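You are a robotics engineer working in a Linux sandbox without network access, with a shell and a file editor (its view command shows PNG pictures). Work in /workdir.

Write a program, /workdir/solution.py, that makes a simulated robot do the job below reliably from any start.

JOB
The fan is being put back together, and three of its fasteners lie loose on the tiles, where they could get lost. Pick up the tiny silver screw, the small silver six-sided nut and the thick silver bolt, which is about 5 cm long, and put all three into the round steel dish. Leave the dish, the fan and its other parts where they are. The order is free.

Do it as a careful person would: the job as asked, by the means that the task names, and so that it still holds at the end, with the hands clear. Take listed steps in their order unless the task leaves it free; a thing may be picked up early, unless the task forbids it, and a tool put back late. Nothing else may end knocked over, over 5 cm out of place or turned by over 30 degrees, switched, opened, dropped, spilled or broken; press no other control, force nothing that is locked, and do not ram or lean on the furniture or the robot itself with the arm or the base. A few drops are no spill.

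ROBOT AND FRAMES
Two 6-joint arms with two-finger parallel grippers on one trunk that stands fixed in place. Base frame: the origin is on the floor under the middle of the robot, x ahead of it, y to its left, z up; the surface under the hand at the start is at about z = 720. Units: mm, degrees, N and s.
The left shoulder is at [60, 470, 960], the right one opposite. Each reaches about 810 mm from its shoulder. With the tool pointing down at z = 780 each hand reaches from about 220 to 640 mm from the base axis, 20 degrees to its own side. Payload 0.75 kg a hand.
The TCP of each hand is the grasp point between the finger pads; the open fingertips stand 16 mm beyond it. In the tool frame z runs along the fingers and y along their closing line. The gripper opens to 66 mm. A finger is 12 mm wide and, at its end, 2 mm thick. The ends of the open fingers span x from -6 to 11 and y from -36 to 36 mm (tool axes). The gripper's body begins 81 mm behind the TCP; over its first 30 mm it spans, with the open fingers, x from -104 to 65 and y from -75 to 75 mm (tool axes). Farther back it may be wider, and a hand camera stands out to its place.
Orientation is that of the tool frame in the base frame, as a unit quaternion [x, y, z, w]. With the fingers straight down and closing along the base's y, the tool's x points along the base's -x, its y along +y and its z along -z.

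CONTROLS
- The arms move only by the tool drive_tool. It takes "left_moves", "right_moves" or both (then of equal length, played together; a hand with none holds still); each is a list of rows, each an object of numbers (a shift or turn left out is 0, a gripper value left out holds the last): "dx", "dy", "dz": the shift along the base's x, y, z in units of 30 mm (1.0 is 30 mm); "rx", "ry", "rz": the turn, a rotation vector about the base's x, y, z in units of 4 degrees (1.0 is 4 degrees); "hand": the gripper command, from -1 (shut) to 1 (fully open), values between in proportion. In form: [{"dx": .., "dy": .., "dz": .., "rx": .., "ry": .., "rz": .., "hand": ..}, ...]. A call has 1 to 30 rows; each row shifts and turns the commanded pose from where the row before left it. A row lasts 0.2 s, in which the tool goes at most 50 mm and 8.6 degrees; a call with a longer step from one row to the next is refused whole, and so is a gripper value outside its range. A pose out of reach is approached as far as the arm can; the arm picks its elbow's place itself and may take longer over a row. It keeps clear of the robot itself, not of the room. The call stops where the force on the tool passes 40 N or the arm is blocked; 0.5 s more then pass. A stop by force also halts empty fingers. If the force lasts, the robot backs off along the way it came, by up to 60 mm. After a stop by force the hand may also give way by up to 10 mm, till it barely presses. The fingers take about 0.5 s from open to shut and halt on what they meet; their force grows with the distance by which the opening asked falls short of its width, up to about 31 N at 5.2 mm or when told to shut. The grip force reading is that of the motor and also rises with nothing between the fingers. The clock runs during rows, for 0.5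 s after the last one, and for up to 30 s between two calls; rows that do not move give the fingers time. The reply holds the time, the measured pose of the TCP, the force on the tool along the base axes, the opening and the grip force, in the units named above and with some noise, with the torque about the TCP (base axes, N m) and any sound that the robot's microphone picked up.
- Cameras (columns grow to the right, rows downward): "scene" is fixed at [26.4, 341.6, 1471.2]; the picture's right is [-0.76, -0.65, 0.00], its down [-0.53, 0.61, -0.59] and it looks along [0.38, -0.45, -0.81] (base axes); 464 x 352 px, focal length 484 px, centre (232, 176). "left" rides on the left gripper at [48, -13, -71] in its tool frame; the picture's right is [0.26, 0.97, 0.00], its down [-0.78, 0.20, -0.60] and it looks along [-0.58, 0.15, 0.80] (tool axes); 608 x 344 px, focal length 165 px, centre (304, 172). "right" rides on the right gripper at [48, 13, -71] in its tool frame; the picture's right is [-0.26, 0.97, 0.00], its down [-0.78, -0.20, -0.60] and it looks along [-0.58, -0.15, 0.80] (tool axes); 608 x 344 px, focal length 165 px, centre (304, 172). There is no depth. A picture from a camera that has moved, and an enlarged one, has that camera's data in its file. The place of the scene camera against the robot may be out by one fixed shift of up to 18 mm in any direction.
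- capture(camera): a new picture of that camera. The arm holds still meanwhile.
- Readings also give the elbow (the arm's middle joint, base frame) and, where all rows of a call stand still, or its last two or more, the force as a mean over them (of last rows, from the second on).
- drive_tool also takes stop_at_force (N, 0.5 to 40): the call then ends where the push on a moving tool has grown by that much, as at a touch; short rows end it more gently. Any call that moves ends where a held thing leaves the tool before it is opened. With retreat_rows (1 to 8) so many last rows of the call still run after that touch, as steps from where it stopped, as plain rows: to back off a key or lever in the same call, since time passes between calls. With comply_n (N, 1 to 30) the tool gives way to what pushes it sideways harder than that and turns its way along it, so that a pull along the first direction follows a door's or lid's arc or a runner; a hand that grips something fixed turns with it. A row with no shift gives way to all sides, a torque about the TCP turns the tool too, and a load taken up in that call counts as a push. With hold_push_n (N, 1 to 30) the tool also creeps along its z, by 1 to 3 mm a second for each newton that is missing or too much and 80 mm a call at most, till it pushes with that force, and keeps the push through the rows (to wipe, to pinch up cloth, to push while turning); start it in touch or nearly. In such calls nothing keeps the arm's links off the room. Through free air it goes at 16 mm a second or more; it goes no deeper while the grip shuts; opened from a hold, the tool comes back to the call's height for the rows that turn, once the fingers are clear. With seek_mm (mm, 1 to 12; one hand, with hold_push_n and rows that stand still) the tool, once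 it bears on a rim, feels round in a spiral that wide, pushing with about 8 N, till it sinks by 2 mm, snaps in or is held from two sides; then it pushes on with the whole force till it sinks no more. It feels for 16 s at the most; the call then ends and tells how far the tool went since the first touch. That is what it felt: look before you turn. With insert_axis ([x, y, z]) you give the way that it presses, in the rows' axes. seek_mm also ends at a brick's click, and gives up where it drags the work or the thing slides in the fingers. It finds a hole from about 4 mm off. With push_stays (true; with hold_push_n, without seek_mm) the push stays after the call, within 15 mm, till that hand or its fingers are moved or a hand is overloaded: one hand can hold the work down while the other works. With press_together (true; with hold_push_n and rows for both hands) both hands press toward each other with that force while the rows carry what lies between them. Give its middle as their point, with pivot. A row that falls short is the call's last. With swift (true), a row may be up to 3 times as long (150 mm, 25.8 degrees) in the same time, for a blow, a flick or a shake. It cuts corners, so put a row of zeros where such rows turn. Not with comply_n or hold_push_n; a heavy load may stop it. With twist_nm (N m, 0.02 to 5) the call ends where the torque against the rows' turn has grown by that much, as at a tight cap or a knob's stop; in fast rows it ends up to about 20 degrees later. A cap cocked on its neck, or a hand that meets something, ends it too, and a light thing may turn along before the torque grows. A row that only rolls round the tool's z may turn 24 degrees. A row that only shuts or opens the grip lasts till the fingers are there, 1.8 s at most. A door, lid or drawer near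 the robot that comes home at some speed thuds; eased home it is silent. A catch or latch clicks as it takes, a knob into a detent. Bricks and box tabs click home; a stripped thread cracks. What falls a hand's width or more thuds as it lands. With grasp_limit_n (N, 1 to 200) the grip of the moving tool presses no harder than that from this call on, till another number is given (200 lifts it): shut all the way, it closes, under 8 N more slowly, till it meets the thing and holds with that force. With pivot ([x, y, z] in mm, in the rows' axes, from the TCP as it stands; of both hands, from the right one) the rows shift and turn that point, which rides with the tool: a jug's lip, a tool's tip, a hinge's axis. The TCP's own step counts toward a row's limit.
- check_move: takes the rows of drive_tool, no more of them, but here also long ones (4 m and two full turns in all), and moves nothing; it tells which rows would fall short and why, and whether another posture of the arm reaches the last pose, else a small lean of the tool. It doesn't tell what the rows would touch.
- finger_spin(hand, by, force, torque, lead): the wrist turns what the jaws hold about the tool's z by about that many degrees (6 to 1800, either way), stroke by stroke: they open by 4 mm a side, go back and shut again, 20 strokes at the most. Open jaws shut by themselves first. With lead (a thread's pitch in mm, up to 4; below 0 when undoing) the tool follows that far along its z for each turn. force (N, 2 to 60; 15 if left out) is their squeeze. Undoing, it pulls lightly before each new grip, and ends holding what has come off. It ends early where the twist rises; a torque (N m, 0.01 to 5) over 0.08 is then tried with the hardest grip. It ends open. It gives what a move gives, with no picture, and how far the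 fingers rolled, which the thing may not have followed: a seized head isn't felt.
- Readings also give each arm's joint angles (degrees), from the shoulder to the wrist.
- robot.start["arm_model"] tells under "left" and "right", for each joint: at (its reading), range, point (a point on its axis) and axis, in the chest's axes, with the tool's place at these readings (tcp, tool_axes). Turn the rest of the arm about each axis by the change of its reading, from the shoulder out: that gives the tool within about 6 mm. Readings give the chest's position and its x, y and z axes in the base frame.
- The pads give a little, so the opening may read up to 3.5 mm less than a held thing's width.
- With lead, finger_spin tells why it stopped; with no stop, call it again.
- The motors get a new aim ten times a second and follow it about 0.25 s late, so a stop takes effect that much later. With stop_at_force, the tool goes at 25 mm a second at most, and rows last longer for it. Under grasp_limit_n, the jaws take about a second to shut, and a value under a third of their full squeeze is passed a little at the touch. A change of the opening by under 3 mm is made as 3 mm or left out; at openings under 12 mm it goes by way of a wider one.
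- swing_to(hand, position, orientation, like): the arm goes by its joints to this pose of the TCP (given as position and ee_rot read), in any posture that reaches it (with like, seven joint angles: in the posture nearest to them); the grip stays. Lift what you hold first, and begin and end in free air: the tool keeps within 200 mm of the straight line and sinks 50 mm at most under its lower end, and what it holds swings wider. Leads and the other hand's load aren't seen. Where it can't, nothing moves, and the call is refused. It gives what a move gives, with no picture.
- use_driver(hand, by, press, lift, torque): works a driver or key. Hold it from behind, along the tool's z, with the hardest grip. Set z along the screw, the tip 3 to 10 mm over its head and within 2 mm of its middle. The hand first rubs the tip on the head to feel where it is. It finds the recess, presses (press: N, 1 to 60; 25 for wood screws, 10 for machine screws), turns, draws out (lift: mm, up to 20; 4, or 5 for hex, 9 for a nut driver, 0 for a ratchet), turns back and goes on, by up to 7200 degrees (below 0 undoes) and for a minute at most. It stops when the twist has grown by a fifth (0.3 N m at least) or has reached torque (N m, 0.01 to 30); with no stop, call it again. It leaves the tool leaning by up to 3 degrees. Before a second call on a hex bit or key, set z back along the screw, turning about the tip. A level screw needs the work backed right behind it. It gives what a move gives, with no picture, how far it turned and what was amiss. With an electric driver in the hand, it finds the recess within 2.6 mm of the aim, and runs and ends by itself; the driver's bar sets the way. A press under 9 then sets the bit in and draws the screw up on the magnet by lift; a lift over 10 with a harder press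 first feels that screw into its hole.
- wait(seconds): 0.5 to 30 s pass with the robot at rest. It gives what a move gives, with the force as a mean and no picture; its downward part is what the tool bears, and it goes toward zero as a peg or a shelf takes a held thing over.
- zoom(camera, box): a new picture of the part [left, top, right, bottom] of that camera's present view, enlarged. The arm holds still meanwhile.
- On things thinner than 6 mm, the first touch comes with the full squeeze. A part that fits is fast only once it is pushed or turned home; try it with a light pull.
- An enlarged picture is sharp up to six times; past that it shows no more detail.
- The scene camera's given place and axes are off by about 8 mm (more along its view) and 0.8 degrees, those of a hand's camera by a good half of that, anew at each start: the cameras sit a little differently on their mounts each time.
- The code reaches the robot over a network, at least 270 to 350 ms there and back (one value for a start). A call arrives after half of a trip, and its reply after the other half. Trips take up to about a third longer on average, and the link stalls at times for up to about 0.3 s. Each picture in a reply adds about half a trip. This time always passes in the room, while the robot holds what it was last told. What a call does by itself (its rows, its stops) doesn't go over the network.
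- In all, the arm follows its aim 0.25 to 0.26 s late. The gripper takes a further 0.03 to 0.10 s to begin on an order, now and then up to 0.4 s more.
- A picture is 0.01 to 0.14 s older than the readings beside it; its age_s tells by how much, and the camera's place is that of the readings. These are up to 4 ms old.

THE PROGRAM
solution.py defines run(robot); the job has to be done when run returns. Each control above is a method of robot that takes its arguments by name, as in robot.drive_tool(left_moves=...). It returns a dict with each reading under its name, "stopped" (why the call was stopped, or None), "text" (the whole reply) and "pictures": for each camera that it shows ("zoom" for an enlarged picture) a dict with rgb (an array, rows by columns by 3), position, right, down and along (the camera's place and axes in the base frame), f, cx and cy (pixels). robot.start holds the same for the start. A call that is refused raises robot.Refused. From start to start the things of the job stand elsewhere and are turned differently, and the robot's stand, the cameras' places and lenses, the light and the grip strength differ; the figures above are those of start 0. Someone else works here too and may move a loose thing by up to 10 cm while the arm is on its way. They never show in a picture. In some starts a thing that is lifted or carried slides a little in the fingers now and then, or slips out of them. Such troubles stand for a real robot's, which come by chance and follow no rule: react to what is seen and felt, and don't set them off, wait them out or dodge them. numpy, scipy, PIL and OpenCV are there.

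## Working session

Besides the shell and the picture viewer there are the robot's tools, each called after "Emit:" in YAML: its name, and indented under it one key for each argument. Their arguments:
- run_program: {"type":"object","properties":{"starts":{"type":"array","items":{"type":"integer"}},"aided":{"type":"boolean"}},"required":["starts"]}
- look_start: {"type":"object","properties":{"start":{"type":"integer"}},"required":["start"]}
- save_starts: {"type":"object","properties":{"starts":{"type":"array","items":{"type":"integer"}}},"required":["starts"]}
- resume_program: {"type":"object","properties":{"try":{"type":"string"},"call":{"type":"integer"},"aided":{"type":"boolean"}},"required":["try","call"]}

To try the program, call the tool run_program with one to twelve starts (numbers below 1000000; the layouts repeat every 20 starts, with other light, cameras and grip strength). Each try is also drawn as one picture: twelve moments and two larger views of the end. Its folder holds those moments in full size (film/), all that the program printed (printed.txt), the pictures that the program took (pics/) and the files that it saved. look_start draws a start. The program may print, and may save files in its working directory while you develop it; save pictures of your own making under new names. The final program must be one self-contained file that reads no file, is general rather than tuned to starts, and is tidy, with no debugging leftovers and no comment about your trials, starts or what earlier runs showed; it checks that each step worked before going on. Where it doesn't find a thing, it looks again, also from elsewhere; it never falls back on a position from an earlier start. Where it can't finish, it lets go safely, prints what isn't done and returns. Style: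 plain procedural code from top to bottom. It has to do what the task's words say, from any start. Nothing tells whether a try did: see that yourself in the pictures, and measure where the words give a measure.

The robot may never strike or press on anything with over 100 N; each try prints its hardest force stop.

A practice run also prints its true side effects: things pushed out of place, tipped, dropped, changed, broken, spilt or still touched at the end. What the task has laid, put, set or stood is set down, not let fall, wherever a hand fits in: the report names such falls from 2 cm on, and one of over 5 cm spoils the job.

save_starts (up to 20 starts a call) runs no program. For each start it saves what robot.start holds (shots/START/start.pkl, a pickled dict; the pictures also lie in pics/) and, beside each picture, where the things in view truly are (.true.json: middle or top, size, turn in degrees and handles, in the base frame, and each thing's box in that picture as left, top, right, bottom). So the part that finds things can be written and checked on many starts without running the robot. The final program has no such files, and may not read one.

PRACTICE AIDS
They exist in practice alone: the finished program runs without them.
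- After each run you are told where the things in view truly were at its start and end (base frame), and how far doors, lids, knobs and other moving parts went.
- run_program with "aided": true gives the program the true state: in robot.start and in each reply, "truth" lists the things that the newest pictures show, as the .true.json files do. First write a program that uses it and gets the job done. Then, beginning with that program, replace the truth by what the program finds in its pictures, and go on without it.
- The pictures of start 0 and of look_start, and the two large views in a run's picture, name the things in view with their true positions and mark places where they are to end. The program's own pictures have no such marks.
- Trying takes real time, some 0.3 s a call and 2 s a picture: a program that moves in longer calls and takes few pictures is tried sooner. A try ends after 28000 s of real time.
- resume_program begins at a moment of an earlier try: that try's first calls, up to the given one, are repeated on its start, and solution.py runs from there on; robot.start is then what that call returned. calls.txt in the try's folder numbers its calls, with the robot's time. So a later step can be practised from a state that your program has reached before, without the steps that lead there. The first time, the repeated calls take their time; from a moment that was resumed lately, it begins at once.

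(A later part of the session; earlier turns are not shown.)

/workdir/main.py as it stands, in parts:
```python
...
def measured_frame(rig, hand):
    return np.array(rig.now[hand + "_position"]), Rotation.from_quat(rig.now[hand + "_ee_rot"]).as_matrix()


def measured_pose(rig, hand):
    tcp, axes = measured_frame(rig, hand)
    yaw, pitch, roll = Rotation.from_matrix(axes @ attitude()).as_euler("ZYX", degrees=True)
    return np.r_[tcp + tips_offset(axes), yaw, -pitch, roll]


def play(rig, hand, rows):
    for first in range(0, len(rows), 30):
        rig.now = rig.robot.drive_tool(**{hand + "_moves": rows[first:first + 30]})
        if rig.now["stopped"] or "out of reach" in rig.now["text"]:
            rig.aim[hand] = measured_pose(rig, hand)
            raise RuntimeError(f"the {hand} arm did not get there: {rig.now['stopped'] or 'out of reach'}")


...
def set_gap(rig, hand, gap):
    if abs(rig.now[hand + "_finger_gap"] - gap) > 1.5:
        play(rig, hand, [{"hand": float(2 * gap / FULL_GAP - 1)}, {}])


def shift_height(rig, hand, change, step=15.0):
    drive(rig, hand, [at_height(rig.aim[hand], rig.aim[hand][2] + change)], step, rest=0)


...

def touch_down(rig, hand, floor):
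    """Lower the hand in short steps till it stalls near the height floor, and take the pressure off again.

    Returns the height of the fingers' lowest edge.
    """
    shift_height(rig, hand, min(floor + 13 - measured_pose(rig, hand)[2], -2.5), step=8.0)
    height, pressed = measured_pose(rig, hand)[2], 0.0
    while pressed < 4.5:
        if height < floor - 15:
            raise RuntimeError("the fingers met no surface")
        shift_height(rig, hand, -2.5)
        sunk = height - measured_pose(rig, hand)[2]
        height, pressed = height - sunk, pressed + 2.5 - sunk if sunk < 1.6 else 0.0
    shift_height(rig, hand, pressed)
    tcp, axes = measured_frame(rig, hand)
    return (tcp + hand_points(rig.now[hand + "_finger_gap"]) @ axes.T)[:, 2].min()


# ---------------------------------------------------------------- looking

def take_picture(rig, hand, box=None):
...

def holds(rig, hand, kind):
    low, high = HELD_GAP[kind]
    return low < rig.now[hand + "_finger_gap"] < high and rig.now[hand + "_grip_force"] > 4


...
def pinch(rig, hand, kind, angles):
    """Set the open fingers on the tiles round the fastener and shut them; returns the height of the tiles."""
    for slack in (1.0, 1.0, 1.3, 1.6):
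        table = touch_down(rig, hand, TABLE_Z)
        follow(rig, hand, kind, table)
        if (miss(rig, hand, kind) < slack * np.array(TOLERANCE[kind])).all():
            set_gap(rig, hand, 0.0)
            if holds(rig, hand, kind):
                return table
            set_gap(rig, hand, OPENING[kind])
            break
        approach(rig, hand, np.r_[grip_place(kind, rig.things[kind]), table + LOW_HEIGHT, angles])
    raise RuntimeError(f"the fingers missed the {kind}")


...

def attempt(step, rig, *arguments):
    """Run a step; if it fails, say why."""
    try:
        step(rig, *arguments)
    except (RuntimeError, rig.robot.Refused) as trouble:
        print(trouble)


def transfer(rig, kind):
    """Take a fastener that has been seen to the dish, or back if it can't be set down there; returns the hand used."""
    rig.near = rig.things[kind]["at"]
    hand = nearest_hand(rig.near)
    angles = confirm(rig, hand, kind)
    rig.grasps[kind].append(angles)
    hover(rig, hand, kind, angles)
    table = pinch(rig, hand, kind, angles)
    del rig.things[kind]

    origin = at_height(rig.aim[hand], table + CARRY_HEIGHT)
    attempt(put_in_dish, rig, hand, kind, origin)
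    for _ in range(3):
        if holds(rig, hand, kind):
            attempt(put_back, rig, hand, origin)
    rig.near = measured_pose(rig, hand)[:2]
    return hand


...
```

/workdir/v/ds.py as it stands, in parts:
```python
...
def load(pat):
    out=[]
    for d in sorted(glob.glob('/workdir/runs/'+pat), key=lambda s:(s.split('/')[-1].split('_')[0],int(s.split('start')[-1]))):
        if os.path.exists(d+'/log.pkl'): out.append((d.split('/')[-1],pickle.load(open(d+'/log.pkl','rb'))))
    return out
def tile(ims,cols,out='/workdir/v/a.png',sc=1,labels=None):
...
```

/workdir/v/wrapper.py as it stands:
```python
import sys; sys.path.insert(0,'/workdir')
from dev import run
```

```bash
cd /workdir && sed -n 1,90p runs/016_start213/trace.txt | cut -c1-260; echo ......; sed -n 20,75p runs/016_start217/trace.txt | cut -c1-200
```

```text
  0   0.0 truth {dish:[314.  15. 741.], nut:[314. 265. 723.], bolt:[ 363. -150.  725.]}
  0   0.0 > calibrate (left)
  0   0.0   set_gap (left, 66.00) -> None gap 66.0 
  1   0.0   fit_mount (pic) -> (0.78, [-4.2 -1.   6. ])  
  1   0.0 > calibrate (right)
  1   0.0   set_gap (right, 66.00) -> None gap 66.0 
  2   0.0   fit_mount (pic) -> (0.69, [-2.2 -0.2  6. ])  
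  2   0.0 > search (nut)
  4   7.0   travel (left, [315. 110. 940.   0.   0.   0.]) -> None  
  4   7.0   set_gap (left, 66.00) -> None gap 66.0 
  5   7.0   match_dish (pic, [300. 110.], 200) -> (0.88, [322.5  29.1])  
  5   7.0   spot_dish (left, [300. 110.], 200) -> True  
  6   7.0   find_specks (pic, [300. 110.], 170, 720.00) -> ([352.2 279.8], [376.8  86.2], [298.8  92.8], [323.2  98.2], [257.2  55.8], [389.8 -42.2], [346.2  96.8], [402.8 -26.8], [407.2  50.8], [238.8 107.2], [414.2  31.2], [411.2   0.2], [247.8 155.2], [268.
  7   7.0   find_fasteners (pic, [352.2 279.8], 720.00, None, False) -> {nut:0.61@[352.7 279.3]/12}  
  8   7.0   find_fasteners (pic, [259.2 179.8], 720.00, None, False) -> {}  
  9   7.0   find_fasteners (pic, [259.2 266.2], 720.00, None, False) -> {}  
 10   7.0   find_fasteners (pic, [306.8 212.2], 720.00, None, False) -> {}  
 10   7.0 search  -> True  [2.6s]
 10   7.0 > confirm (left, nut)
 10   7.0   plan_grasp (left, nut) -> [-17.8   0.    0. ]  
 11  15.1   travel (left, [352.7 279.3 830.  -17.8   0.    0. ]) -> None  
 12  16.5   set_gap (left, 28.00) -> None gap 28.0 
 13  16.5   find_fasteners (pic, [352.7 279.3], 720.00, None, False) -> {nut:0.82@[319.9 276. ]/9}  
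 14  16.5   match_dish (pic, [322.5  29.1], 120) -> (0.50, [287.2  68.8])  
 14  16.5   spot_dish (left, [322.5  29.1], 120) -> True  
 14  16.5   plan_grasp (left, nut) -> [-20.1   0.    0. ]  
 14  16.5 confirm  -> [-20.1   0.    0. ]  
 14  16.5 > hover (left, nut, [-20.1   0.    0. ])
 15  21.3   approach (left, [319.9 276.  815.  -20.1   0.    0. ]) -> None err [ 0.   1.2  2.9  0.2  0.6 -0.7] 
 16  21.3   find_fasteners (pic, [319.9 276. ], 720.00, nut, False) -> {nut:0.92@[319.1 269.9]/7}  
 16  21.3   miss (left, nut) -> [1.7 7.2]  
 17  25.1   approach (left, [319.1 269.9 780.  -20.1   0.    0. ]) -> None err [-2.4  0.3 -1.2  0.2  0.5 -0.7] 
 18  25.1   find_fasteners (pic, [319.1 269.9], 720.00, nut, False) -> {nut:0.92@[316.6 265.5]/6}  
 18  25.1   miss (left, nut) -> [1.6 4.4]  
 19  28.9   approach (left, [316.6 265.5 740.  -20.1   0.    0. ]) -> None err [-1.1  2.8 -1.9  0.3  0.1 -0.6] 
 20  28.9   find_fasteners (pic, [316.6 265.5], 720.00, nut, False) -> {nut:0.60@[313.3 262.2]/3}  
 20  28.9   miss (left, nut) -> [0.  6.5]  
 21  33.6   approach (left, [313.3 262.2 740.  -20.1   0.    0. ]) -> None err [ 0.5 -0.3 -0.7  0.3  0.1 -0.6] 
 22  33.6   find_fasteners (pic, [313.3 262.2], 720.00, nut, False) -> {nut:0.69@[314.4 261.9]/1}  
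 22  33.6   miss (left, nut) -> [0.6 0.3]  
 22  33.6 > pinch (left, nut, [-20.1   0.    0. ])
 22  33.6   > touch_down (left, 720.00)
 23  35.8     z aim 727.9 [316.1 261.1 749.5] F [-5.7  6.5  7.4] gap 28.0
 24  36.8     z aim 725.4 [316.4 260.7 747.8] F [-4.4  4.   7. ] gap 28.0
 25  37.9     z aim 722.9 [316.4 260.7 745.1] F [-6.   4.6  6.7] gap 28.0
 26  38.9     z aim 720.4 [317.  259.9 742.9] F [-2.  1.  6.] gap 28.0
 27  40.0     z aim 717.9 [316.7 259.9 740.6] F [-2.2  3.2  6.1] gap 28.0
 28  41.1     z aim 715.4 [316.3 260.1 737.9] F [-2.9  3.   6.2] gap 28.0
 29  42.3     z aim 712.9 [315.8 260.4 735.3] F [-4.6  5.6  7.6] gap 28.0
 30  43.3     z aim 710.4 [315.8 260.1 734.3] F [-6.7  4.1 15.5] gap 28.2
 31  44.4     z aim 707.9 [315.9 260.1 734.2] F [-8.2  6.4 21.7] gap 28.5
 32  45.5     z aim 705.4 [316.  260.  734.2] F [-10.7   8.3  31.9] gap 28.5
 33  46.6     z aim 711.7 [315.9 260.  734.2] F [-8.   6.4 16.4] gap 28.5
 33  46.6   touch_down  -> 718.03  
 34  46.6   find_fasteners (pic, [314.4 261.9], 718.03, nut, False) -> {nut:0.57@[314.4 260.2]/-2}  
 34  46.6   miss (left, nut) -> [1.1 0.2]  
 35  48.7   STOP time: 48.7 | left_position: [318.0, 264.0, 734.1] | left_ee_rot: [0.167, 0.986, -0.004, 0.0] | left_ft_force: [4.9, -4.5, -1.0] | left_mean force: [-6.74, 9.01, 18.25] | left_ft_torque: [0.16, 0.29, 0.14] | left_finger_gap: 12.2 | left_grip_fo
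 35  48.7   !! set_gap the left arm did not get there: stopped in row 1 (left hand): the force on the tool passed its limit at 40 N (the readings are from after the stop); the commanded pose is now the measured one
 35  48.7   !! pinch the left arm did not get there: stopped in row 1 (left hand): the force on the tool passed its limit at 40 N (the readings are from after the stop); the commanded pose is now the measured one
 35  48.7 PRINT the left arm did not get there: stopped in row 1 (left hand): the force on the tool passed its limit at 40 N (the readings are from after the stop); the commanded pose is now the measured one
 35  48.7 > search (nut)
 35  48.7 search  -> True  
 35  48.7 > confirm (left, nut)
 35  48.7   plan_grasp (left, nut) -> [27.1  0.   0. ]  
 37  53.9   travel (left, [314.4 260.2 830.   27.1   0.    0. ]) -> None  
 38  55.5   set_gap (left, 28.00) -> None gap 28.5 
 39  55.5   find_fasteners (pic, [314.4 260.2], 720.00, None, False) -> {nut:0.51@[324.8 275.6]/10}  
 40  55.5   match_dish (pic, [287.2  68.8], 120) -> (0.23, [394.5 122.1])  
 40  55.5   spot_dish (left, [287.2  68.8], 120) -> False  
 40  55.5   plan_grasp (left, nut) -> [40.7  0.   0. ]  
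 40  55.5 confirm  -> [40.7  0.   0. ]  
 40  55.5 > hover (left, nut, [40.7  0.   0. ])
 41  60.0   approach (left, [324.8 275.6 815.   40.7   0.    0. ]) -> None err [ 7.9 -4.5  0.9 -0.5  0.4  0.4] 
 42  60.0   find_fasteners (pic, [324.8 275.6], 720.00, nut, False) -> {nut:0.49@[321.7 277.3]/13}  
 42  60.0   miss (left, nut) -> [ 4.4 11.8]  
 43  63.9   approach (left, [321.7 277.3 780.   40.7   0.    0. ]) -> None err [-2.2  0.5 -1.6 -0.5  0.4  0.4] 
 44  63.9   find_fasteners (pic, [321.7 277.3], 720.00, nut, False) -> {nut:0.54@[317.7 272.1]/13}  
 44  63.9   miss (left, nut) -> [5.  3.3]  
 45  67.9   approach (left, [317.7 272.1 740.   40.7   0.    0. ]) -> None err [-2.3  1.8 -1.3 -0.5  0.2  0.8] 
 46  67.9   find_fasteners (pic, [317.7 272.1], 720.00, nut, False) -> {nut:0.72@[315.8 267.9]/10}  
 46  67.9   miss (left, nut) -> [3.6 4.8]  
 47  72.3   approach (left, [315.8 267.9 740.   40.7   0.    0. ]) -> None err [-0.1  0.4 -0.5 -0.5  0.3  0.8] 
 48  72.3   find_fasteners (pic, [315.8 267.9], 720.00, nut, False) -> {nut:0.61@[316.6 267.9]/15}  
 48  72.3   miss (left, nut) -> [0.5 0.9]  
 48  72.3 > pinch (left, nut, [40.7  0.   0. ])
 48  72.3   > touch_down (left, 720.00)
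 49  74.5     z aim 730.5 [318.3 269.1 749.6] F [-3.   3.5  6.2] gap 28.5
 50  75.5     z aim 728.0 [317.8 269.1 747. ] F [-3.5  3.5  7.5] gap 28.5
 51  76.7     z aim 725.5 [317.6 269.7 744.4] F [-5.7  4.   7.2] gap 28.5
 52  77.7     z aim 723.0 [317.7 269.2 742.5] F [-4.4  4.2  6.3] gap 28.5
......
 15  27.1   set_gap (right, 66.00) -> None gap 66.0 
 16  27.1   match_dish (pic, [ 300. -110.], 200) -> (0.72, [309.  -45.6])  
 16  27.1   spot_dish (right, [ 300. -110.], 200) -> True  
 17  27.1   find_specks (pic, [ 300. -110.], 170, 720.00) -> ([ 354.8 -169.2], [ 225.8 -148.2], [ 279.2 -107.8], [374.8  20.8], [392.2  -9.2], [356.2   1.8], [249.8 -59.8], [ 246.8 -225.2], [252.2 -88
 18  27.1   find_fasteners (pic, [ 354.8 -169.2], 720.00, None, False) -> {bolt:0.67@[ 374.9 -167.3]/2}  
 19  27.1   find_fasteners (pic, [ 246.8 -225.2], 720.00, None, False) -> {}  
 21  35.7   travel (left, [400.3 110.  940.    0.   11.    0. ]) -> None  
 21  35.7   set_gap (left, 66.00) -> None gap 66.0 
 22  35.7   match_dish (pic, [430. 110.], 200) -> (0.30, [349.1 261.4])  
 22  35.7   spot_dish (left, [430. 110.], 200) -> False  
 23  35.7   find_specks (pic, [430. 110.], 170, 720.00) -> ([398.8 170.2], [342.2 209.8], [546.2  42.8])  
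 24  35.7   find_fasteners (pic, [398.8 170.2], 720.00, None, False) -> {screw:0.99@[402.  169.5]/180}  
 25  35.7   find_fasteners (pic, [342.2 209.8], 720.00, None, False) -> {}  
 26  35.7   find_fasteners (pic, [546.2  42.8], 720.00, None, False) -> {}  
 28  45.4   travel (right, [ 400.3 -110.   940.     0.    11.     0. ]) -> None  
 28  45.4   set_gap (right, 66.00) -> None gap 66.0 
 29  45.4   match_dish (pic, [ 430. -110.], 200) -> (0.36, [334.1 -53. ])  
 29  45.4   spot_dish (right, [ 430. -110.], 200) -> True  
 30  45.4   find_specks (pic, [ 430. -110.], 170, 720.00) -> ([ 392.2 -170.2], [ 353.2 -173.8], [ 502.8 -217.8], [386.2 -15.8], [ 507.8 -132.8], [386.2 -67.2], [588.2  49.8], [ 362.8 -102.2], [ 374.2 
 31  45.4   find_fasteners (pic, [ 392.2 -170.2], 720.00, None, False) -> {bolt:0.49@[ 376.1 -172.6]/4}  
 32  45.4   find_fasteners (pic, [ 353.2 -173.8], 720.00, None, False) -> {bolt:0.55@[ 372.5 -172.3]/2}  
 33  45.4   find_fasteners (pic, [ 502.8 -217.8], 720.00, None, False) -> {}  
 34  45.4   find_fasteners (pic, [ 507.8 -132.8], 720.00, None, False) -> {}  
 35  45.4   find_fasteners (pic, [588.2  49.8], 720.00, None, False) -> {}  
 36  45.4   find_fasteners (pic, [ 374.2 -173.8], 720.00, None, False) -> {bolt:0.80@[ 372.5 -172.6]/2}  
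 38  57.1   travel (left, [315. 330. 940.   0.   0.   0.]) -> None  
 38  57.1   set_gap (left, 66.00) -> None gap 66.0 
 39  57.1   match_dish (pic, [300. 330.], 200) -> (0.23, [184.6 472.4])  
 39  57.1   spot_dish (left, [300. 330.], 200) -> False  
 40  57.1   find_specks (pic, [300. 330.], 170, 720.00) -> ([310.8 284.2], [392.2 169.2], [223.8 409.8], [223.8 457.8], [331.2 209.8], [422.2 206.2])  
 41  57.1   find_fasteners (pic, [310.8 284.2], 720.00, None, False) -> {nut:0.92@[310.8 283.2]/25}  
 42  57.1   find_fasteners (pic, [392.2 169.2], 720.00, None, False) -> {screw:0.99@[395.7 166.6]/174}  
 43  57.1   find_fasteners (pic, [331.2 209.8], 720.00, None, False) -> {}  
 44  57.1   find_fasteners (pic, [422.2 206.2], 720.00, None, False) -> {screw:0.98@[396.2 166.5]/174}  
 44  57.1 search  -> True  [11.1s]
 44  57.1 > confirm (left, nut)
 44  57.1   plan_grasp (left, nut) -> [-4.8  0.   0. ]  
 45  64.3   travel (left, [310.8 283.2 830.   -4.8   0.    0. ]) -> None  
 46  65.7   set_gap (left, 28.00) -> None gap 27.9 
 47  65.7   find_fasteners (pic, [310.8 283.2], 720.00, None, False) -> {nut:0.80@[315.4 282.3]/26}  
 48  65.7   match_dish (pic, [334.1 -53. ], 120) -> (0.43, [306.3  -7.3])  
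 48  65.7   spot_dish (left, [334.1 -53. ], 120) -> True  
 48  65.7   plan_grasp (left, nut) -> [-3.8  0.   0. ]  
 48  65.7 confirm  -> [-3.8  0.   0. ]  
 48  65.7 > hover (left, nut, [-3.8  0.   0. ])
 49  70.2   approach (left, [315.4 282.3 815.   -3.8   0.    0. ]) -> None err [ 0.1  0.6  2.9  0.2  0.9 -0.2] 
 50  70.2   find_fasteners (pic, [315.4 282.3], 720.00, nut, False) -> {nut:0.71@[316.  281.8]/26}  
 50  70.2   miss (left, nut) -> [0.6 1. ]  
 51  74.1   approach (left, [316.  281.8 780.   -3.8   0.    0. ]) -> None err [-1.5  0.4 -3.9  0.1  0.7  0. ] 
 52  74.1   find_fasteners (pic, [316.  281.8], 720.00, nut, False) -> {nut:0.49@[316.9 281. ]/26}  
 52  74.1   miss (left, nut) -> [2.5 1.2]  
 53  77.8   approach (left, [316.9 281.  740.   -3.8   0.    0. ]) -> None err [-1.4  0.8 -0.5  0.2  0.5  0.2] 
 54  77.8   find_fasteners (pic, [316.9 281. ], 720.00, nut, False) -> {nut:0.79@[317.6 280.5]/18}  
 54  77.8   miss (left, nut) -> [2.1 1.1]  
 54  77.8 > pinch (left, nut, [-3.8  0.   0. ])
 54  77.8   > touch_down (left, 720.00)
```

```bash
cd /workdir/v && cat ds.py | head -30; cat > pf.py <<'E'
import sys,glob,pickle,numpy as np
np.set_printoptions(precision=1,suppress=True,linewidth=220)
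rows=[]
for pat in sys.argv[1:]:
  for f in sorted(glob.glob('/workdir/runs/%s*/log.pkl'%pat)):
    L=[e for e in pickle.load(open(f,'rb')) if e['tag']=='move']
    i=0
    while i<len(L):
        if L[i]['stack'][-2:]==['pinch','touch_down']:
            j=i
            while j<len(L) and L[j]['stack'][-2:]==['pinch','touch_down']: j+=1
            h=L[i]['hand']; F=[e['rep'][h+'_ft_force'][2] for e in L[i:j]]; Z=[e['rep'][h+'_position'][2] for e in L[i:j]]
            c=L[j]['rep']
            if c[h+'_finger_gap']<17:
                k=int(np.argmax(F))
                free=np.median(F[1:max(2,k-2)])
                d=np.array(c[h+'_position'])-L[j-1]['rep'][h+'_position']
                rows.append((F[-1]-free,f.split('/')[3],L[j]['n'],h,L[j]['aim'][:2],free,max(F),F[-1],Z[-1]-min(Z),d,np.array(c[h+'_ft_force']),c[h+'_finger_gap'],c['stopped'] is not None))
            i=j
        else: i+=1
rows.sort(key=lambda r:r[0])
print(len(rows))
for r in rows[::max(1,len(rows)//40)]+rows[-6:]: print('%.1f %s %d %s %s free %.1f max %.1f end %.1f rise %.1f shift %s F %s gap %.1f %s'%r)
print('max',np.percentile([r[6] for r in rows],[0,50,90,100]))
E
python3 pf.py 009 010 013 016
```

```text
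import pickle, glob, numpy as np, cv2, os
def load(pat):
    out=[]
    for d in sorted(glob.glob('/workdir/runs/'+pat), key=lambda s:(s.split('/')[-1].split('_')[0],int(s.split('start')[-1]))):
        if os.path.exists(d+'/log.pkl'): out.append((d.split('/')[-1],pickle.load(open(d+'/log.pkl','rb'))))
    return out
def tile(ims,cols,out='/workdir/v/a.png',sc=1,labels=None):
    ims=[np.ascontiguousarray(cv2.resize(i,None,fx=sc,fy=sc,interpolation=cv2.INTER_AREA)) for i in ims]
    H=max(i.shape[0] for i in ims); W=max(i.shape[1] for i in ims)
    M=np.zeros(((len(ims)+cols-1)//cols*H,cols*W,3),np.uint8)
    for k,i in enumerate(ims):
        if i.ndim==2: i=cv2.cvtColor(i,cv2.COLOR_GRAY2RGB)
        if labels: cv2.putText(i,str(labels[k]),(2,11),0,0.38,(255,255,0),1)
        M[k//cols*H:k//cols*H+i.shape[0],k%cols*W:k%cols*W+i.shape[1]]=i
    cv2.imwrite(out,M[:,:,::-1])
127
-0.7 009_start16 96 left [567.8 188.9] free 5.0 max 9.0 end 4.3 rise 0.0 shift [0.1 0.2 0. ] F [ 6.8 -2.4  2.7] gap 12.1 False
0.0 013_start122 621 right [ 367.1 -154. ] free 5.4 max 12.5 end 5.4 rise 0.0 shift [0.1 0.4 0. ] F [-2.5 -1.6  3.4] gap 6.2 False
0.8 009_start17 148 left [403.  158.7] free 6.2 max 14.2 end 7.0 rise 0.0 shift [0.3 0.8 0. ] F [-9.2  9.   5.2] gap 5.8 False
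1.1 010_start101 102 left [470.9 181.7] free 5.3 max 12.9 end 6.4 rise 0.0 shift [ 0.3 -0.5  0. ] F [ 0.6 -1.5  6.4] gap 12.1 False
1.2 013_start135 538 right [ 367.5 -143.5] free 5.7 max 14.8 end 6.9 rise 0.0 shift [-0.1  0.   0.1] F [-6.2 -6.6  4.6] gap 6.2 False
1.4 013_start131 392 left [405.  156.6] free 6.3 max 18.5 end 7.7 rise 0.0 shift [ 0.8 -0.2 -0.2] F [-4.5  5.7  5.4] gap 5.5 False
1.5 013_start133 238 right [ 366.4 -143.2] free 5.9 max 17.1 end 7.4 rise 0.1 shift [ 0.5 -0.3  0.1] F [ 0.3 -0.9  6.1] gap 6.5 False
1.7 010_start102 87 left [532.4 353.6] free 6.7 max 15.3 end 8.4 rise 0.2 shift [ 0.2 -1.1 -0.1] F [-6.2  0.8  4.3] gap 12.2 False
1.9 010_start110 120 left [403.  102.6] free 5.7 max 15.7 end 7.6 rise 0.2 shift [-0.4 -0.2  0. ] F [-2.5  2.   5.1] gap 5.5 False
2.0 009_start12 90 left [526.3 159.3] free 6.2 max 15.7 end 8.2 rise 0.0 shift [ 0.1 -0.6  0. ] F [-10.4   6.8   5.6] gap 12.2 False
2.1 013_start130 77 left [411.  219.4] free 6.3 max 16.6 end 8.4 rise 0.0 shift [0.7 0.3 0.3] F [-3.1  4.4  6. ] gap 12.2 False
2.2 009_start11 114 left [402.2 157. ] free 5.5 max 15.8 end 7.7 rise 0.0 shift [ 0.8 -0.6 -0.2] F [-5.5  5.4  6. ] gap 5.4 False
2.4 010_start103 187 left [404.9 150.5] free 5.8 max 14.4 end 8.2 rise 0.1 shift [-0.1 -0.6  0. ] F [-6.3  6.1  4.6] gap 5.0 False
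2.5 013_start120 344 right [ 417.7 -146.4] free 5.4 max 15.9 end 7.9 rise 0.0 shift [ 0.6 -0.1 -0.1] F [3.  1.2 6.2] gap 6.3 False
2.7 009_start18 225 right [ 368.1 -147.8] free 5.8 max 17.4 end 8.5 rise 0.0 shift [0.2 0.7 0.2] F [-3.7 -2.7  5.1] gap 6.3 False
2.8 013_start122 567 left [400.5 149. ] free 5.9 max 13.4 end 8.7 rise 0.1 shift [ 0.  -0.8 -0.5] F [-5.9  6.3  7.4] gap 5.6 False
2.9 013_start130 140 left [382.6 210.7] free 6.0 max 18.7 end 8.9 rise 0.0 shift [0.6 0.3 0.3] F [-4.3  3.4  6.5] gap 12.2 False
2.9 009_start22 225 right [ 365.5 -152.4] free 5.5 max 18.4 end 8.4 rise 0.0 shift [ 0.1 -0.4  0. ] F [-4.5 -5.4  5.4] gap 6.3 False
2.9 013_start129 126 left [453.6 170.9] free 5.5 max 15.1 end 8.4 rise 0.1 shift [ 0.5 -0.9  0.2] F [ 5.3 -4.2  5.8] gap 12.1 False
3.0 013_start134 356 left [402.8 137.1] free 5.8 max 15.5 end 8.8 rise 0.1 shift [ 0.1 -0.5  0. ] F [-9.6 10.2  5.5] gap 5.6 False
3.1 009_start14 179 right [ 369.1 -146.5] free 5.8 max 17.6 end 8.9 rise 0.0 shift [ 0.8  0.2 -0.1] F [-2.3 -3.5  5.5] gap 6.2 False
3.1 009_start14 128 left [401.7 151.4] free 5.5 max 16.5 end 8.6 rise 0.1 shift [ 0.4 -0.8  0. ] F [-4.2  4.7  6.1] gap 5.5 False
3.2 009_start19 197 right [358.9 -86.2] free 6.2 max 13.1 end 9.4 rise 0.1 shift [ 0.2  0.8 -0.3] F [-5.8 -6.4  6.9] gap 6.3 False
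3.3 010_start109 109 left [403.4 203.2] free 5.7 max 19.7 end 9.0 rise 0.2 shift [ 0.3 -0.1  0. ] F [-3.   2.7  6.3] gap 5.4 False
3.4 013_start132 74 left [525.  160.4] free 6.7 max 15.3 end 10.1 rise 0.0 shift [ 0.2 -0.7  0.3] F [-7.   6.1  5.4] gap 12.2 False
3.6 009_start26 144 left [404.5 159.6] free 5.8 max 18.0 end 9.4 rise 0.1 shift [-0.3 -1.1 -0.2] F [-7.2  6.8  5.6] gap 5.3 False
3.6 010_start100 123 left [456.4 161.4] free 5.8 max 17.3 end 9.4 rise 0.0 shift [ 0.2 -0.1  0. ] F [-6.8  5.5  5. ] gap 5.7 False
3.7 013_start129 177 left [401.8 199.6] free 5.7 max 16.0 end 9.3 rise 0.1 shift [-0.8 -0.6 -0.2] F [-9.3  6.5  4.7] gap 5.6 False
3.8 010_start100 55 left [383.6 225.5] free 5.8 max 18.9 end 9.6 rise 0.0 shift [0.3 0.  0.2] F [-3.8  3.   7. ] gap 12.3 False
3.9 010_start103 243 right [ 367.8 -143.5] free 6.5 max 19.2 end 10.4 rise 0.1 shift [ 0.4 -0.4 -0.1] F [-2.5 -5.3  7.9] gap 6.2 False
4.0 009_start16 171 left [456.7 109.5] free 4.7 max 13.2 end 8.7 rise 0.0 shift [ 0.3  0.2 -0.4] F [-11.   11.    6.8] gap 5.6 False
4.1 009_start19 140 left [402.8 209.9] free 6.0 max 16.5 end 10.1 rise 0.0 shift [ 1.3  1.4 -0.1] F [-1.4  3.1  9.2] gap 5.5 False
4.2 009_start15 46 left [382.  115.3] free 5.4 max 16.3 end 9.7 rise 0.1 shift [-0.2 -0.7  0.2] F [-6.4  6.8  7.4] gap 12.1 False
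4.3 010_start109 58 left [439.7 253.9] free 5.8 max 17.2 end 10.1 rise 0.1 shift [ 0.3 -0.4  0.2] F [-11.5   6.4   6. ] gap 12.2 False
4.4 010_start107 371 left [456.  105.4] free 5.4 max 13.7 end 9.8 rise 0.0 shift [-0.2 -1.3  0.1] F [-9.6  9.3  7. ] gap 5.5 False
4.6 009_start18 157 left [407.1 162.3] free 5.2 max 16.7 end 9.8 rise 0.0 shift [-0.1 -0.8  0. ] F [-1.3  2.   5.7] gap 5.5 False
4.8 009_start19 84 left [486.  318.6] free 7.2 max 19.3 end 11.9 rise 0.0 shift [-0.3 -1.7  0. ] F [-5.2  1.1  6.6] gap 12.2 False
4.8 010_start107 421 right [ 416.9 -200. ] free 6.1 max 18.1 end 10.9 rise 0.0 shift [ 0.8 -1.1  0. ] F [-2.1 -3.2  9.6] gap 6.3 False
5.0 013_start134 519 left [420.3 212.6] free 5.6 max 16.9 end 10.6 rise 0.3 shift [ 0.9 -0.1 -0.1] F [-6.9  5.3  7.7] gap 5.9 False
5.2 013_start120 62 left [380.1 228.4] free 5.8 max 22.8 end 11.0 rise 0.0 shift [0.2 0.3 0. ] F [-7.4  5.8  7.6] gap 12.0 False
5.7 010_start108 164 right [ 415.4 -198.9] free 5.8 max 18.8 end 11.5 rise 0.0 shift [-0.3  1.   0.2] F [-9.7 -6.8  7. ] gap 6.3 False
6.1 009_start26 89 left [398.  371.9] free 6.9 max 19.9 end 13.0 rise 0.0 shift [-0.5 -2.1 -0.1] F [-4.5  0.   9.4] gap 12.3 False
9.9 016_start213 35 left [316.9 257.9] free 6.5 max 31.9 end 16.4 rise 0.0 shift [ 2.1  4.  -0.1] F [ 4.9 -4.5 -1. ] gap 12.2 True
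5.9 013_start134 68 left [401.7 288.9] free 6.2 max 24.1 end 12.1 rise 0.2 shift [ 0.9 -1.4  0.1] F [-5.7  1.9  8.4] gap 12.2 False
6.0 009_start13 39 left [318.4 258.6] free 7.0 max 25.5 end 13.0 rise 0.0 shift [ 1.8 -0.7  0. ] F [-2.2  3.6  7.1] gap 12.2 False
6.1 009_start26 89 left [398.  371.9] free 6.9 max 19.9 end 13.0 rise 0.0 shift [-0.5 -2.1 -0.1] F [-4.5  0.   9.4] gap 12.3 False
8.1 009_start17 78 left [320.6 276.4] free 7.5 max 30.4 end 15.6 rise 0.0 shift [0.9 4.5 0.1] F [-3.2  8.3 15.1] gap 12.2 False
9.0 016_start217 67 left [318.3 279.9] free 6.6 max 33.4 end 15.6 rise 0.0 shift [0.7 6.6 0.1] F [-4.1  8.8 17.6] gap 12.2 False
9.9 016_start213 35 left [316.9 257.9] free 6.5 max 31.9 end 16.4 rise 0.0 shift [ 2.1  4.  -0.1] F [ 4.9 -4.5 -1. ] gap 12.2 True
max [ 9.  16.1 20.6 33.4]
```

```bash
cd /workdir/v && ls ../runs/015_start213/pics | grep png | grep -v zoom | head -40 | tr '\n' ' '; python3 - <<'E'
import glob,cv2
from ds import *
fs=[f for f in sorted(glob.glob('/workdir/runs/015_start213/pics/*left.png'))]
fs=[f for f in fs if 35<=int(f.split('/')[-1][:3])<=130][:9]
tile([cv2.imread(f)[:,:,::-1] for f in fs],3,labels=[f.split('/')[-1] for f in fs],sc=0.9)
E
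```

```text
000_left.png 000_right.png 000_scene.png 006_left.png 017_left.png 049_left.png 057_left.png 067_left.png 075_left.png 084_right.png 092_right.png 106_left.png 112_left.png 120_right.png 133_right.png 140_right.png 152_right.png 161_left.png 166_left.png 171_left.png 176_right.png 183_left.png 190_left.png 195_left.png 204_right.png 217_right.png 230_right.png 237_right.png 247_right.png 262_left.png 267_left.png 274_left.png 285_left.png 310_left.png 332_left.png 342_right.png 365_right.png 385_right.png 396_right.png 402_left.png 
```

View /workdir/v/a.png

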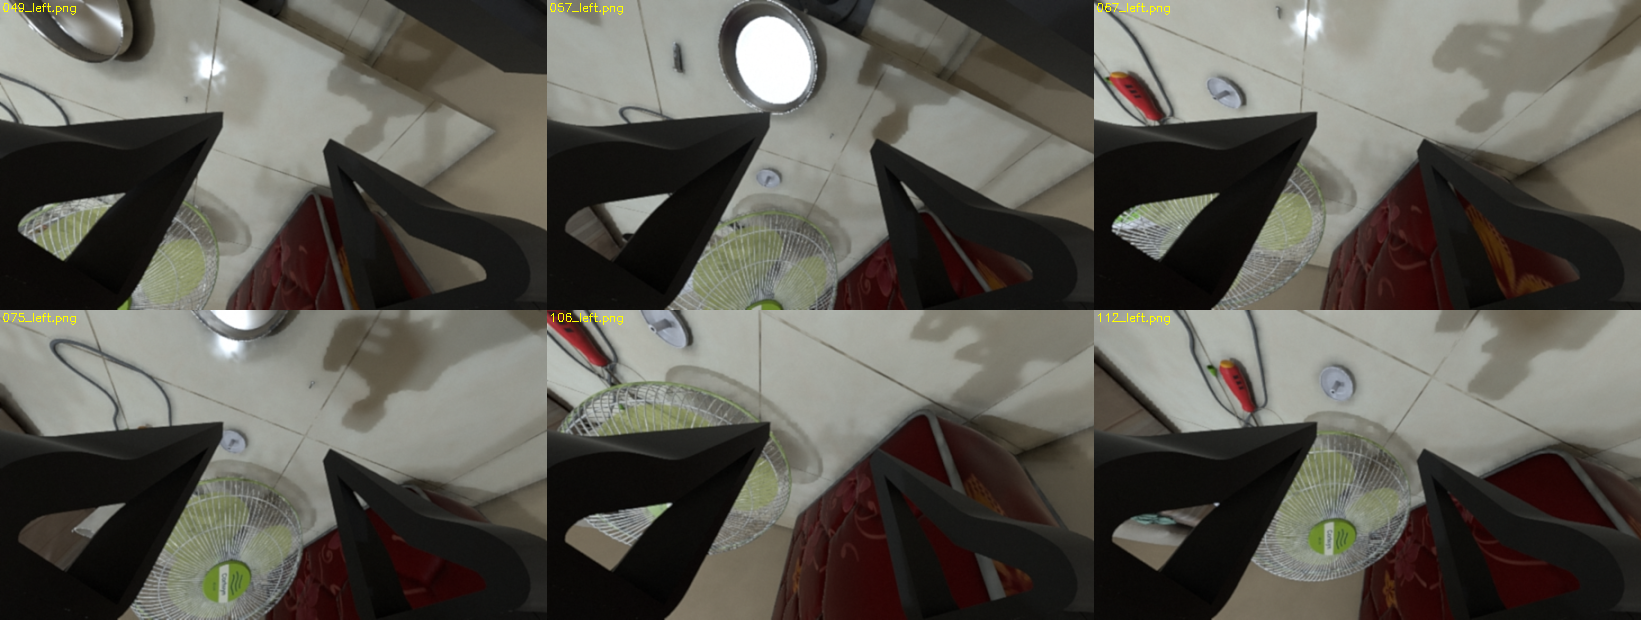

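```bash
cd /workdir && cat > solution.py <<'E'
def run(robot):
    print(robot.start["text"][:900].replace("\n"," | "))
    for i in range(3):
        for cam in ("scene","left"):
            r=robot.capture(camera=cam)
            print(r.get("time"),cam,[(t["name"],t["centre"]) for t in r.get("truth") or [] if "nut" in t["name"]])
E
```

```text
(no output)
```

Emit:
resume_program:
  try: "015_start213"
  call: 36
  aided: true

```text
start 213: the program ran to its end; ended at 55 s after 6 calls; force stops 1, the hardest at 48 N; side effects: pivot nut is still touched; picture: runs/017_start213/film.png
truly, at the start (base frame, mm): steel parts dish middle [314.0, 15.0, 741.0], turned -148.0 degrees; pivot nut middle [314.0, 265.0, 723.0], turned -73.0 degrees; pivot bolt middle [363.0, -150.0, 725.0], turned -90.0 degrees; speed knob middle [576.0, 50.0, 737.0], turned -50.0 degrees; front guard middle [793.0, 129.0, 930.0], turned 18.0 degrees; cross-head screwdriver middle [725.0, -144.0, 733.0], turned 93.0 degrees
truly, at the end (base frame, mm): steel parts dish middle [314.0, 15.0, 741.0], turned -148.0 degrees; pivot nut middle [312.0, 274.0, 744.0], turned -65.0 degrees; pivot bolt middle [363.0, -150.0, 725.0], turned -90.0 degrees
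time: 51.2 | left_position: [315.6, 270.4, 755.2] | left_ee_rot: [0.118, 0.993, 0.004, -0.011] | left_ft_force: [-3.3, 3.1, -0.7] | left_ft_torque: [-0.23, -0.3, 0.0] | left_finger_gap: 12.2 | left_grip_force: 28.6 | left_joint angles: [37.8, 23.4, 0.0, 125.4, 0.5, 32.6, 23.9] | left_elbow: [197.1, 362.9, 1212.1] | right_position: [313.2, -339.6, 989.4] | right_ee_rot: [0.001, 1.0, 0.005, -0.003] | right_ft_force: [-1.1, 0.7, -0.9] | right_ft_torque: [0.01, -0.34, -0.03] | right_finger_gap: 66.0 | right_grip_force: 0.1 | right_joint angles: [26.7, -12.1, 0.0, 116.9, 0.8, 75.3, 26.6] | right_elbow: [56.0, -471.9, 1266.0] | left joints allow a turn about the tool's z of: [200.0, -150.0] | chest position: [0.0, 0.0, 960.0] | chest axes: [[1.0, 0.0, 0.0], [0.0, 1.0, 0.0], [0.0, 0.0, 1.0]] | stops so far: 1, the hardest at 48 N | stopped in row 3 (left hand): the held thing left the tool; the commanded pose is now the measured one
None scene [('pivot nut', [311.0, 274.0, 744.0])]
None left [('pivot nut', [311.0, 274.0, 744.0])]
None scene [('pivot nut', [312.0, 274.0, 744.0])]
None left [('pivot nut', [312.0, 274.0, 744.0])]
None scene [('pivot nut', [312.0, 274.0, 744.0])]
None left [('pivot nut', [312.0, 274.0, 744.0])]
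```

Emit:
resume_program:
  try: "015_start213"
  call: 37
  aided: true

```text
start 213: the program ran to its end; ended at 57 s after 6 calls; force stops 0; side effects: pivot nut is still touched; picture: runs/018_start213/film.png
truly, at the start (base frame, mm): steel parts dish middle [314.0, 15.0, 741.0], turned -148.0 degrees; pivot nut middle [314.0, 265.0, 723.0], turned -73.0 degrees; pivot bolt middle [363.0, -150.0, 725.0], turned -90.0 degrees; speed knob middle [576.0, 50.0, 737.0], turned -50.0 degrees; front guard middle [793.0, 129.0, 930.0], turned 18.0 degrees; cross-head screwdriver middle [725.0, -144.0, 733.0], turned 93.0 degrees
truly, at the end (base frame, mm): steel parts dish middle [314.0, 15.0, 741.0], turned -148.0 degrees; pivot nut middle [306.0, 272.0, 828.0], turned -66.0 degrees; pivot bolt middle [363.0, -150.0, 725.0], turned -90.0 degrees
time: 53.5 | left_position: [312.6, 272.1, 837.9] | left_ee_rot: [0.118, 0.993, 0.011, -0.023] | left_ft_force: [-0.2, 1.2, -9.7] | left_ft_torque: [-0.26, -0.24, 0.03] | left_finger_gap: 12.2 | left_grip_force: 28.6 | left_joint angles: [37.9, 10.6, 0.0, 123.0, 0.4, 49.4, 24.0] | left_elbow: [150.1, 399.9, 1244.1] | right_position: [313.2, -339.7, 989.4] | right_ee_rot: [0.002, 1.0, 0.005, -0.003] | right_ft_force: [-1.0, 0.7, -0.7] | right_ft_torque: [-0.01, -0.29, -0.03] | right_finger_gap: 66.0 | right_grip_force: 0.1 | right_joint angles: [26.7, -12.1, 0.0, 116.9, 0.8, 75.3, 26.6] | right_elbow: [56.0, -471.9, 1266.0] | left joints allow a turn about the tool's z of: [200.0, -150.0] | chest position: [0.0, 0.0, 960.0] | chest axes: [[1.0, 0.0, 0.0], [0.0, 1.0, 0.0], [0.0, 0.0, 1.0]] | stops so far: 1, the hardest at 48 N
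None scene [('pivot nut', [306.0, 272.0, 827.0])]
None left [('pivot nut', [306.0, 272.0, 827.0])]
None scene [('pivot nut', [306.0, 272.0, 827.0])]
None left [('pivot nut', [306.0, 272.0, 828.0])]
None scene [('pivot nut', [306.0, 272.0, 828.0])]
None left [('pivot nut', [306.0, 272.0, 828.0])]
```

Emit:
resume_program:
  try: "015_start213"
  call: 35
  aided: true

```text
start 213: the program ran to its end; ended at 53 s after 6 calls; force stops 1, the hardest at 48 N; side effects: pivot nut is still touched; picture: runs/019_start213/film.png
truly, at the start (base frame, mm): steel parts dish middle [314.0, 15.0, 741.0], turned -148.0 degrees; pivot nut middle [314.0, 265.0, 723.0], turned -73.0 degrees; pivot bolt middle [363.0, -150.0, 725.0], turned -90.0 degrees; speed knob middle [576.0, 50.0, 737.0], turned -50.0 degrees; front guard middle [793.0, 129.0, 930.0], turned 18.0 degrees; cross-head screwdriver middle [725.0, -144.0, 733.0], turned 93.0 degrees
truly, at the end (base frame, mm): steel parts dish middle [314.0, 15.0, 741.0], turned -148.0 degrees; pivot nut middle [315.0, 272.0, 723.0], turned -65.0 degrees; pivot bolt middle [363.0, -150.0, 725.0], turned -90.0 degrees
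time: 49.3 | left_position: [317.5, 266.9, 734.2] | left_ee_rot: [0.116, 0.993, -0.004, -0.002] | left_ft_force: [-1.6, -1.4, 3.1] | left_mean force: [-6.25, 8.33, 18.11] | left_ft_torque: [-0.24, -0.24, 0.11] | left_finger_gap: 13.5 | left_grip_force: 8.2 | left_joint angles: [37.9, 27.1, 0.0, 125.4, 1.2, 27.5, 23.5] | left_elbow: [209.0, 353.0, 1200.0] | right_position: [313.3, -339.3, 989.4] | right_ee_rot: [0.002, 1.0, 0.004, -0.003] | right_ft_force: [5.7, 2.5, 3.4] | right_mean force: [2.88, 1.69, -0.76] | right_ft_torque: [-0.19, 0.27, 0.06] | right_finger_gap: 66.0 | right_grip_force: 0.0 | right_joint angles: [26.9, -12.1, 0.0, 116.9, 0.6, 75.3, 26.8] | right_elbow: [56.0, -472.0, 1265.9] | left joints allow a turn about the tool's z of: [200.0, -150.0] | chest position: [0.0, -0.1, 960.0] | chest axes: [[1.0, 0.0, 0.0], [0.0, 1.0, 0.0], [0.0, 0.0, 1.0]] | stops so far: 1, the hardest at 48 N | stopped in row 1 (left hand):
None scene [('pivot nut', [314.0, 272.0, 723.0])]
None left [('pivot nut', [315.0, 272.0, 723.0])]
None scene [('pivot nut', [315.0, 272.0, 723.0])]
None left [('pivot nut', [315.0, 272.0, 723.0])]
None scene [('pivot nut', [315.0, 272.0, 723.0])]
None left [('pivot nut', [315.0, 272.0, 723.0])]
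```

```bash
cd /workdir && python3 - <<'E'
s=open('main.py').read()
old=s[s.index('def touch_down('):s.index('    tcp, axes = measured_frame(rig, hand)\n    return (tcp + hand_points')]
new='''def touch_down(rig, hand, floor):
    """Lower the hand in short steps till it stalls near the height floor, and take the pressure off again.

    Returns the height of the fingers' lowest edge.
    """
    shift_height(rig, hand, min(floor + 13 - measured_pose(rig, hand)[2], -2.5), step=8.0)
    height, pressed, in_air = measured_pose(rig, hand)[2], 0.0, [upward_force(rig, hand)]
    while pressed < (1.0 if upward_force(rig, hand) > np.median(in_air) + 10 else 4.5):
        if height < floor - 15:
            raise RuntimeError("the fingers met no surface")
        shift_height(rig, hand, -2.5)
        sunk = height - measured_pose(rig, hand)[2]
        height, pressed = height - sunk, pressed + 2.5 - sunk if sunk < 1.6 else 0.0
        if not pressed:
            in_air.append(upward_force(rig, hand))
    shift_height(rig, hand, pressed)
    for _ in range(4):      # fingertips that bear on the tiles would stick as they shut, and shove the hand aside
        if upward_force(rig, hand) > np.median(in_air) + 2.5 and measured_pose(rig, hand)[2] < height + 0.4:
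            shift_height(rig, hand, 1.5)
'''
s=s.replace(old,new)
s=s.replace('''def play(rig, hand, rows):''','''def upward_force(rig, hand):
    return rig.now[hand + "_ft_force"][2]


def play(rig, hand, rows):''')
old=s[s.index('def attempt('):s.index('def transfer(')]
s=s.replace(old,'')
s=s.replace('''def holds(rig, hand, kind):''','''def attempt(step, rig, *arguments):
    """Run a step and tell whether it worked; if it fails, say why."""
    try:
        step(rig, *arguments)
    except (RuntimeError, rig.robot.Refused) as trouble:
        print(trouble)
        return False
    return True


def holds(rig, hand, kind):''')
s=s.replace('''            set_gap(rig, hand, 0.0)
            if holds(rig, hand, kind):
                return table
''','''            if attempt(set_gap, rig, hand, 0.0) and holds(rig, hand, kind):
                return table
''')
open('main.py','w').write(s)
E
diff v/main_013.py main.py; cp v/wrapper.py solution.py
cat > v/sd.py <<'E'
import sys,glob,pickle,numpy as np
out=[]
for pat in sys.argv[1:]:
  for f in sorted(glob.glob('/workdir/runs/%s*/log.pkl'%pat)):
    L=[e for e in pickle.load(open(f,'rb')) if e['tag']=='move']
    i=0
    while i<len(L):
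        if 'set_down' in L[i]['stack']:
            j=i
            while j<len(L) and 'set_down' in L[j]['stack']: j+=1
            h=L[i]['hand']; Z=[e['rep'][h+'_position'][2] for e in L[i:j]]; F=[e['rep'][h+'_ft_force'][2] for e in L[i:j]]
            out.append((Z[-2]-min(Z),max(F),min(Z))); i=j
        else: i+=1
print(len(out)); print(np.percentile(out,[0,10,50,90,100],axis=0).round(1))
E
python3 v/sd.py 009 010 013 016
```

```text
386a387,390
> def upward_force(rig, hand):
>     return rig.now[hand + "_ft_force"][2]
> 
> 
457,458c461,462
<     height, pressed = measured_pose(rig, hand)[2], 0.0
<     while pressed < 4.5:
---
>     height, pressed, in_air = measured_pose(rig, hand)[2], 0.0, [upward_force(rig, hand)]
>     while pressed < (1.0 if upward_force(rig, hand) > np.median(in_air) + 10 else 4.5):
463a468,469
>         if not pressed:
>             in_air.append(upward_force(rig, hand))
464a471,473
>     for _ in range(4):      # fingertips that bear on the tiles would stick as they shut, and shove the hand aside
>         if upward_force(rig, hand) > np.median(in_air) + 2.5 and measured_pose(rig, hand)[2] < height + 0.4:
>             shift_height(rig, hand, 1.5)
651a661,670
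> def attempt(step, rig, *arguments):
>     """Run a step and tell whether it worked; if it fails, say why."""
>     try:
>         step(rig, *arguments)
>     except (RuntimeError, rig.robot.Refused) as trouble:
>         print(trouble)
>         return False
>     return True
> 
> 
718,719c737
<             set_gap(rig, hand, 0.0)
<             if holds(rig, hand, kind):
---
>             if attempt(set_gap, rig, hand, 0.0) and holds(rig, hand, kind):
761,768d778
< 
< 
< def attempt(step, rig, *arguments):
<     """Run a step; if it fails, say why."""
<     try:
<         step(rig, *arguments)
<     except (RuntimeError, rig.robot.Refused) as trouble:
<         print(trouble)
113
[[0.000e+00 6.300e+00 7.462e+02]
 [2.000e-01 1.000e+01 7.482e+02]
 [8.000e-01 1.180e+01 7.510e+02]
 [1.200e+00 1.370e+01 7.542e+02]
 [3.300e+00 1.600e+01 7.585e+02]]
```

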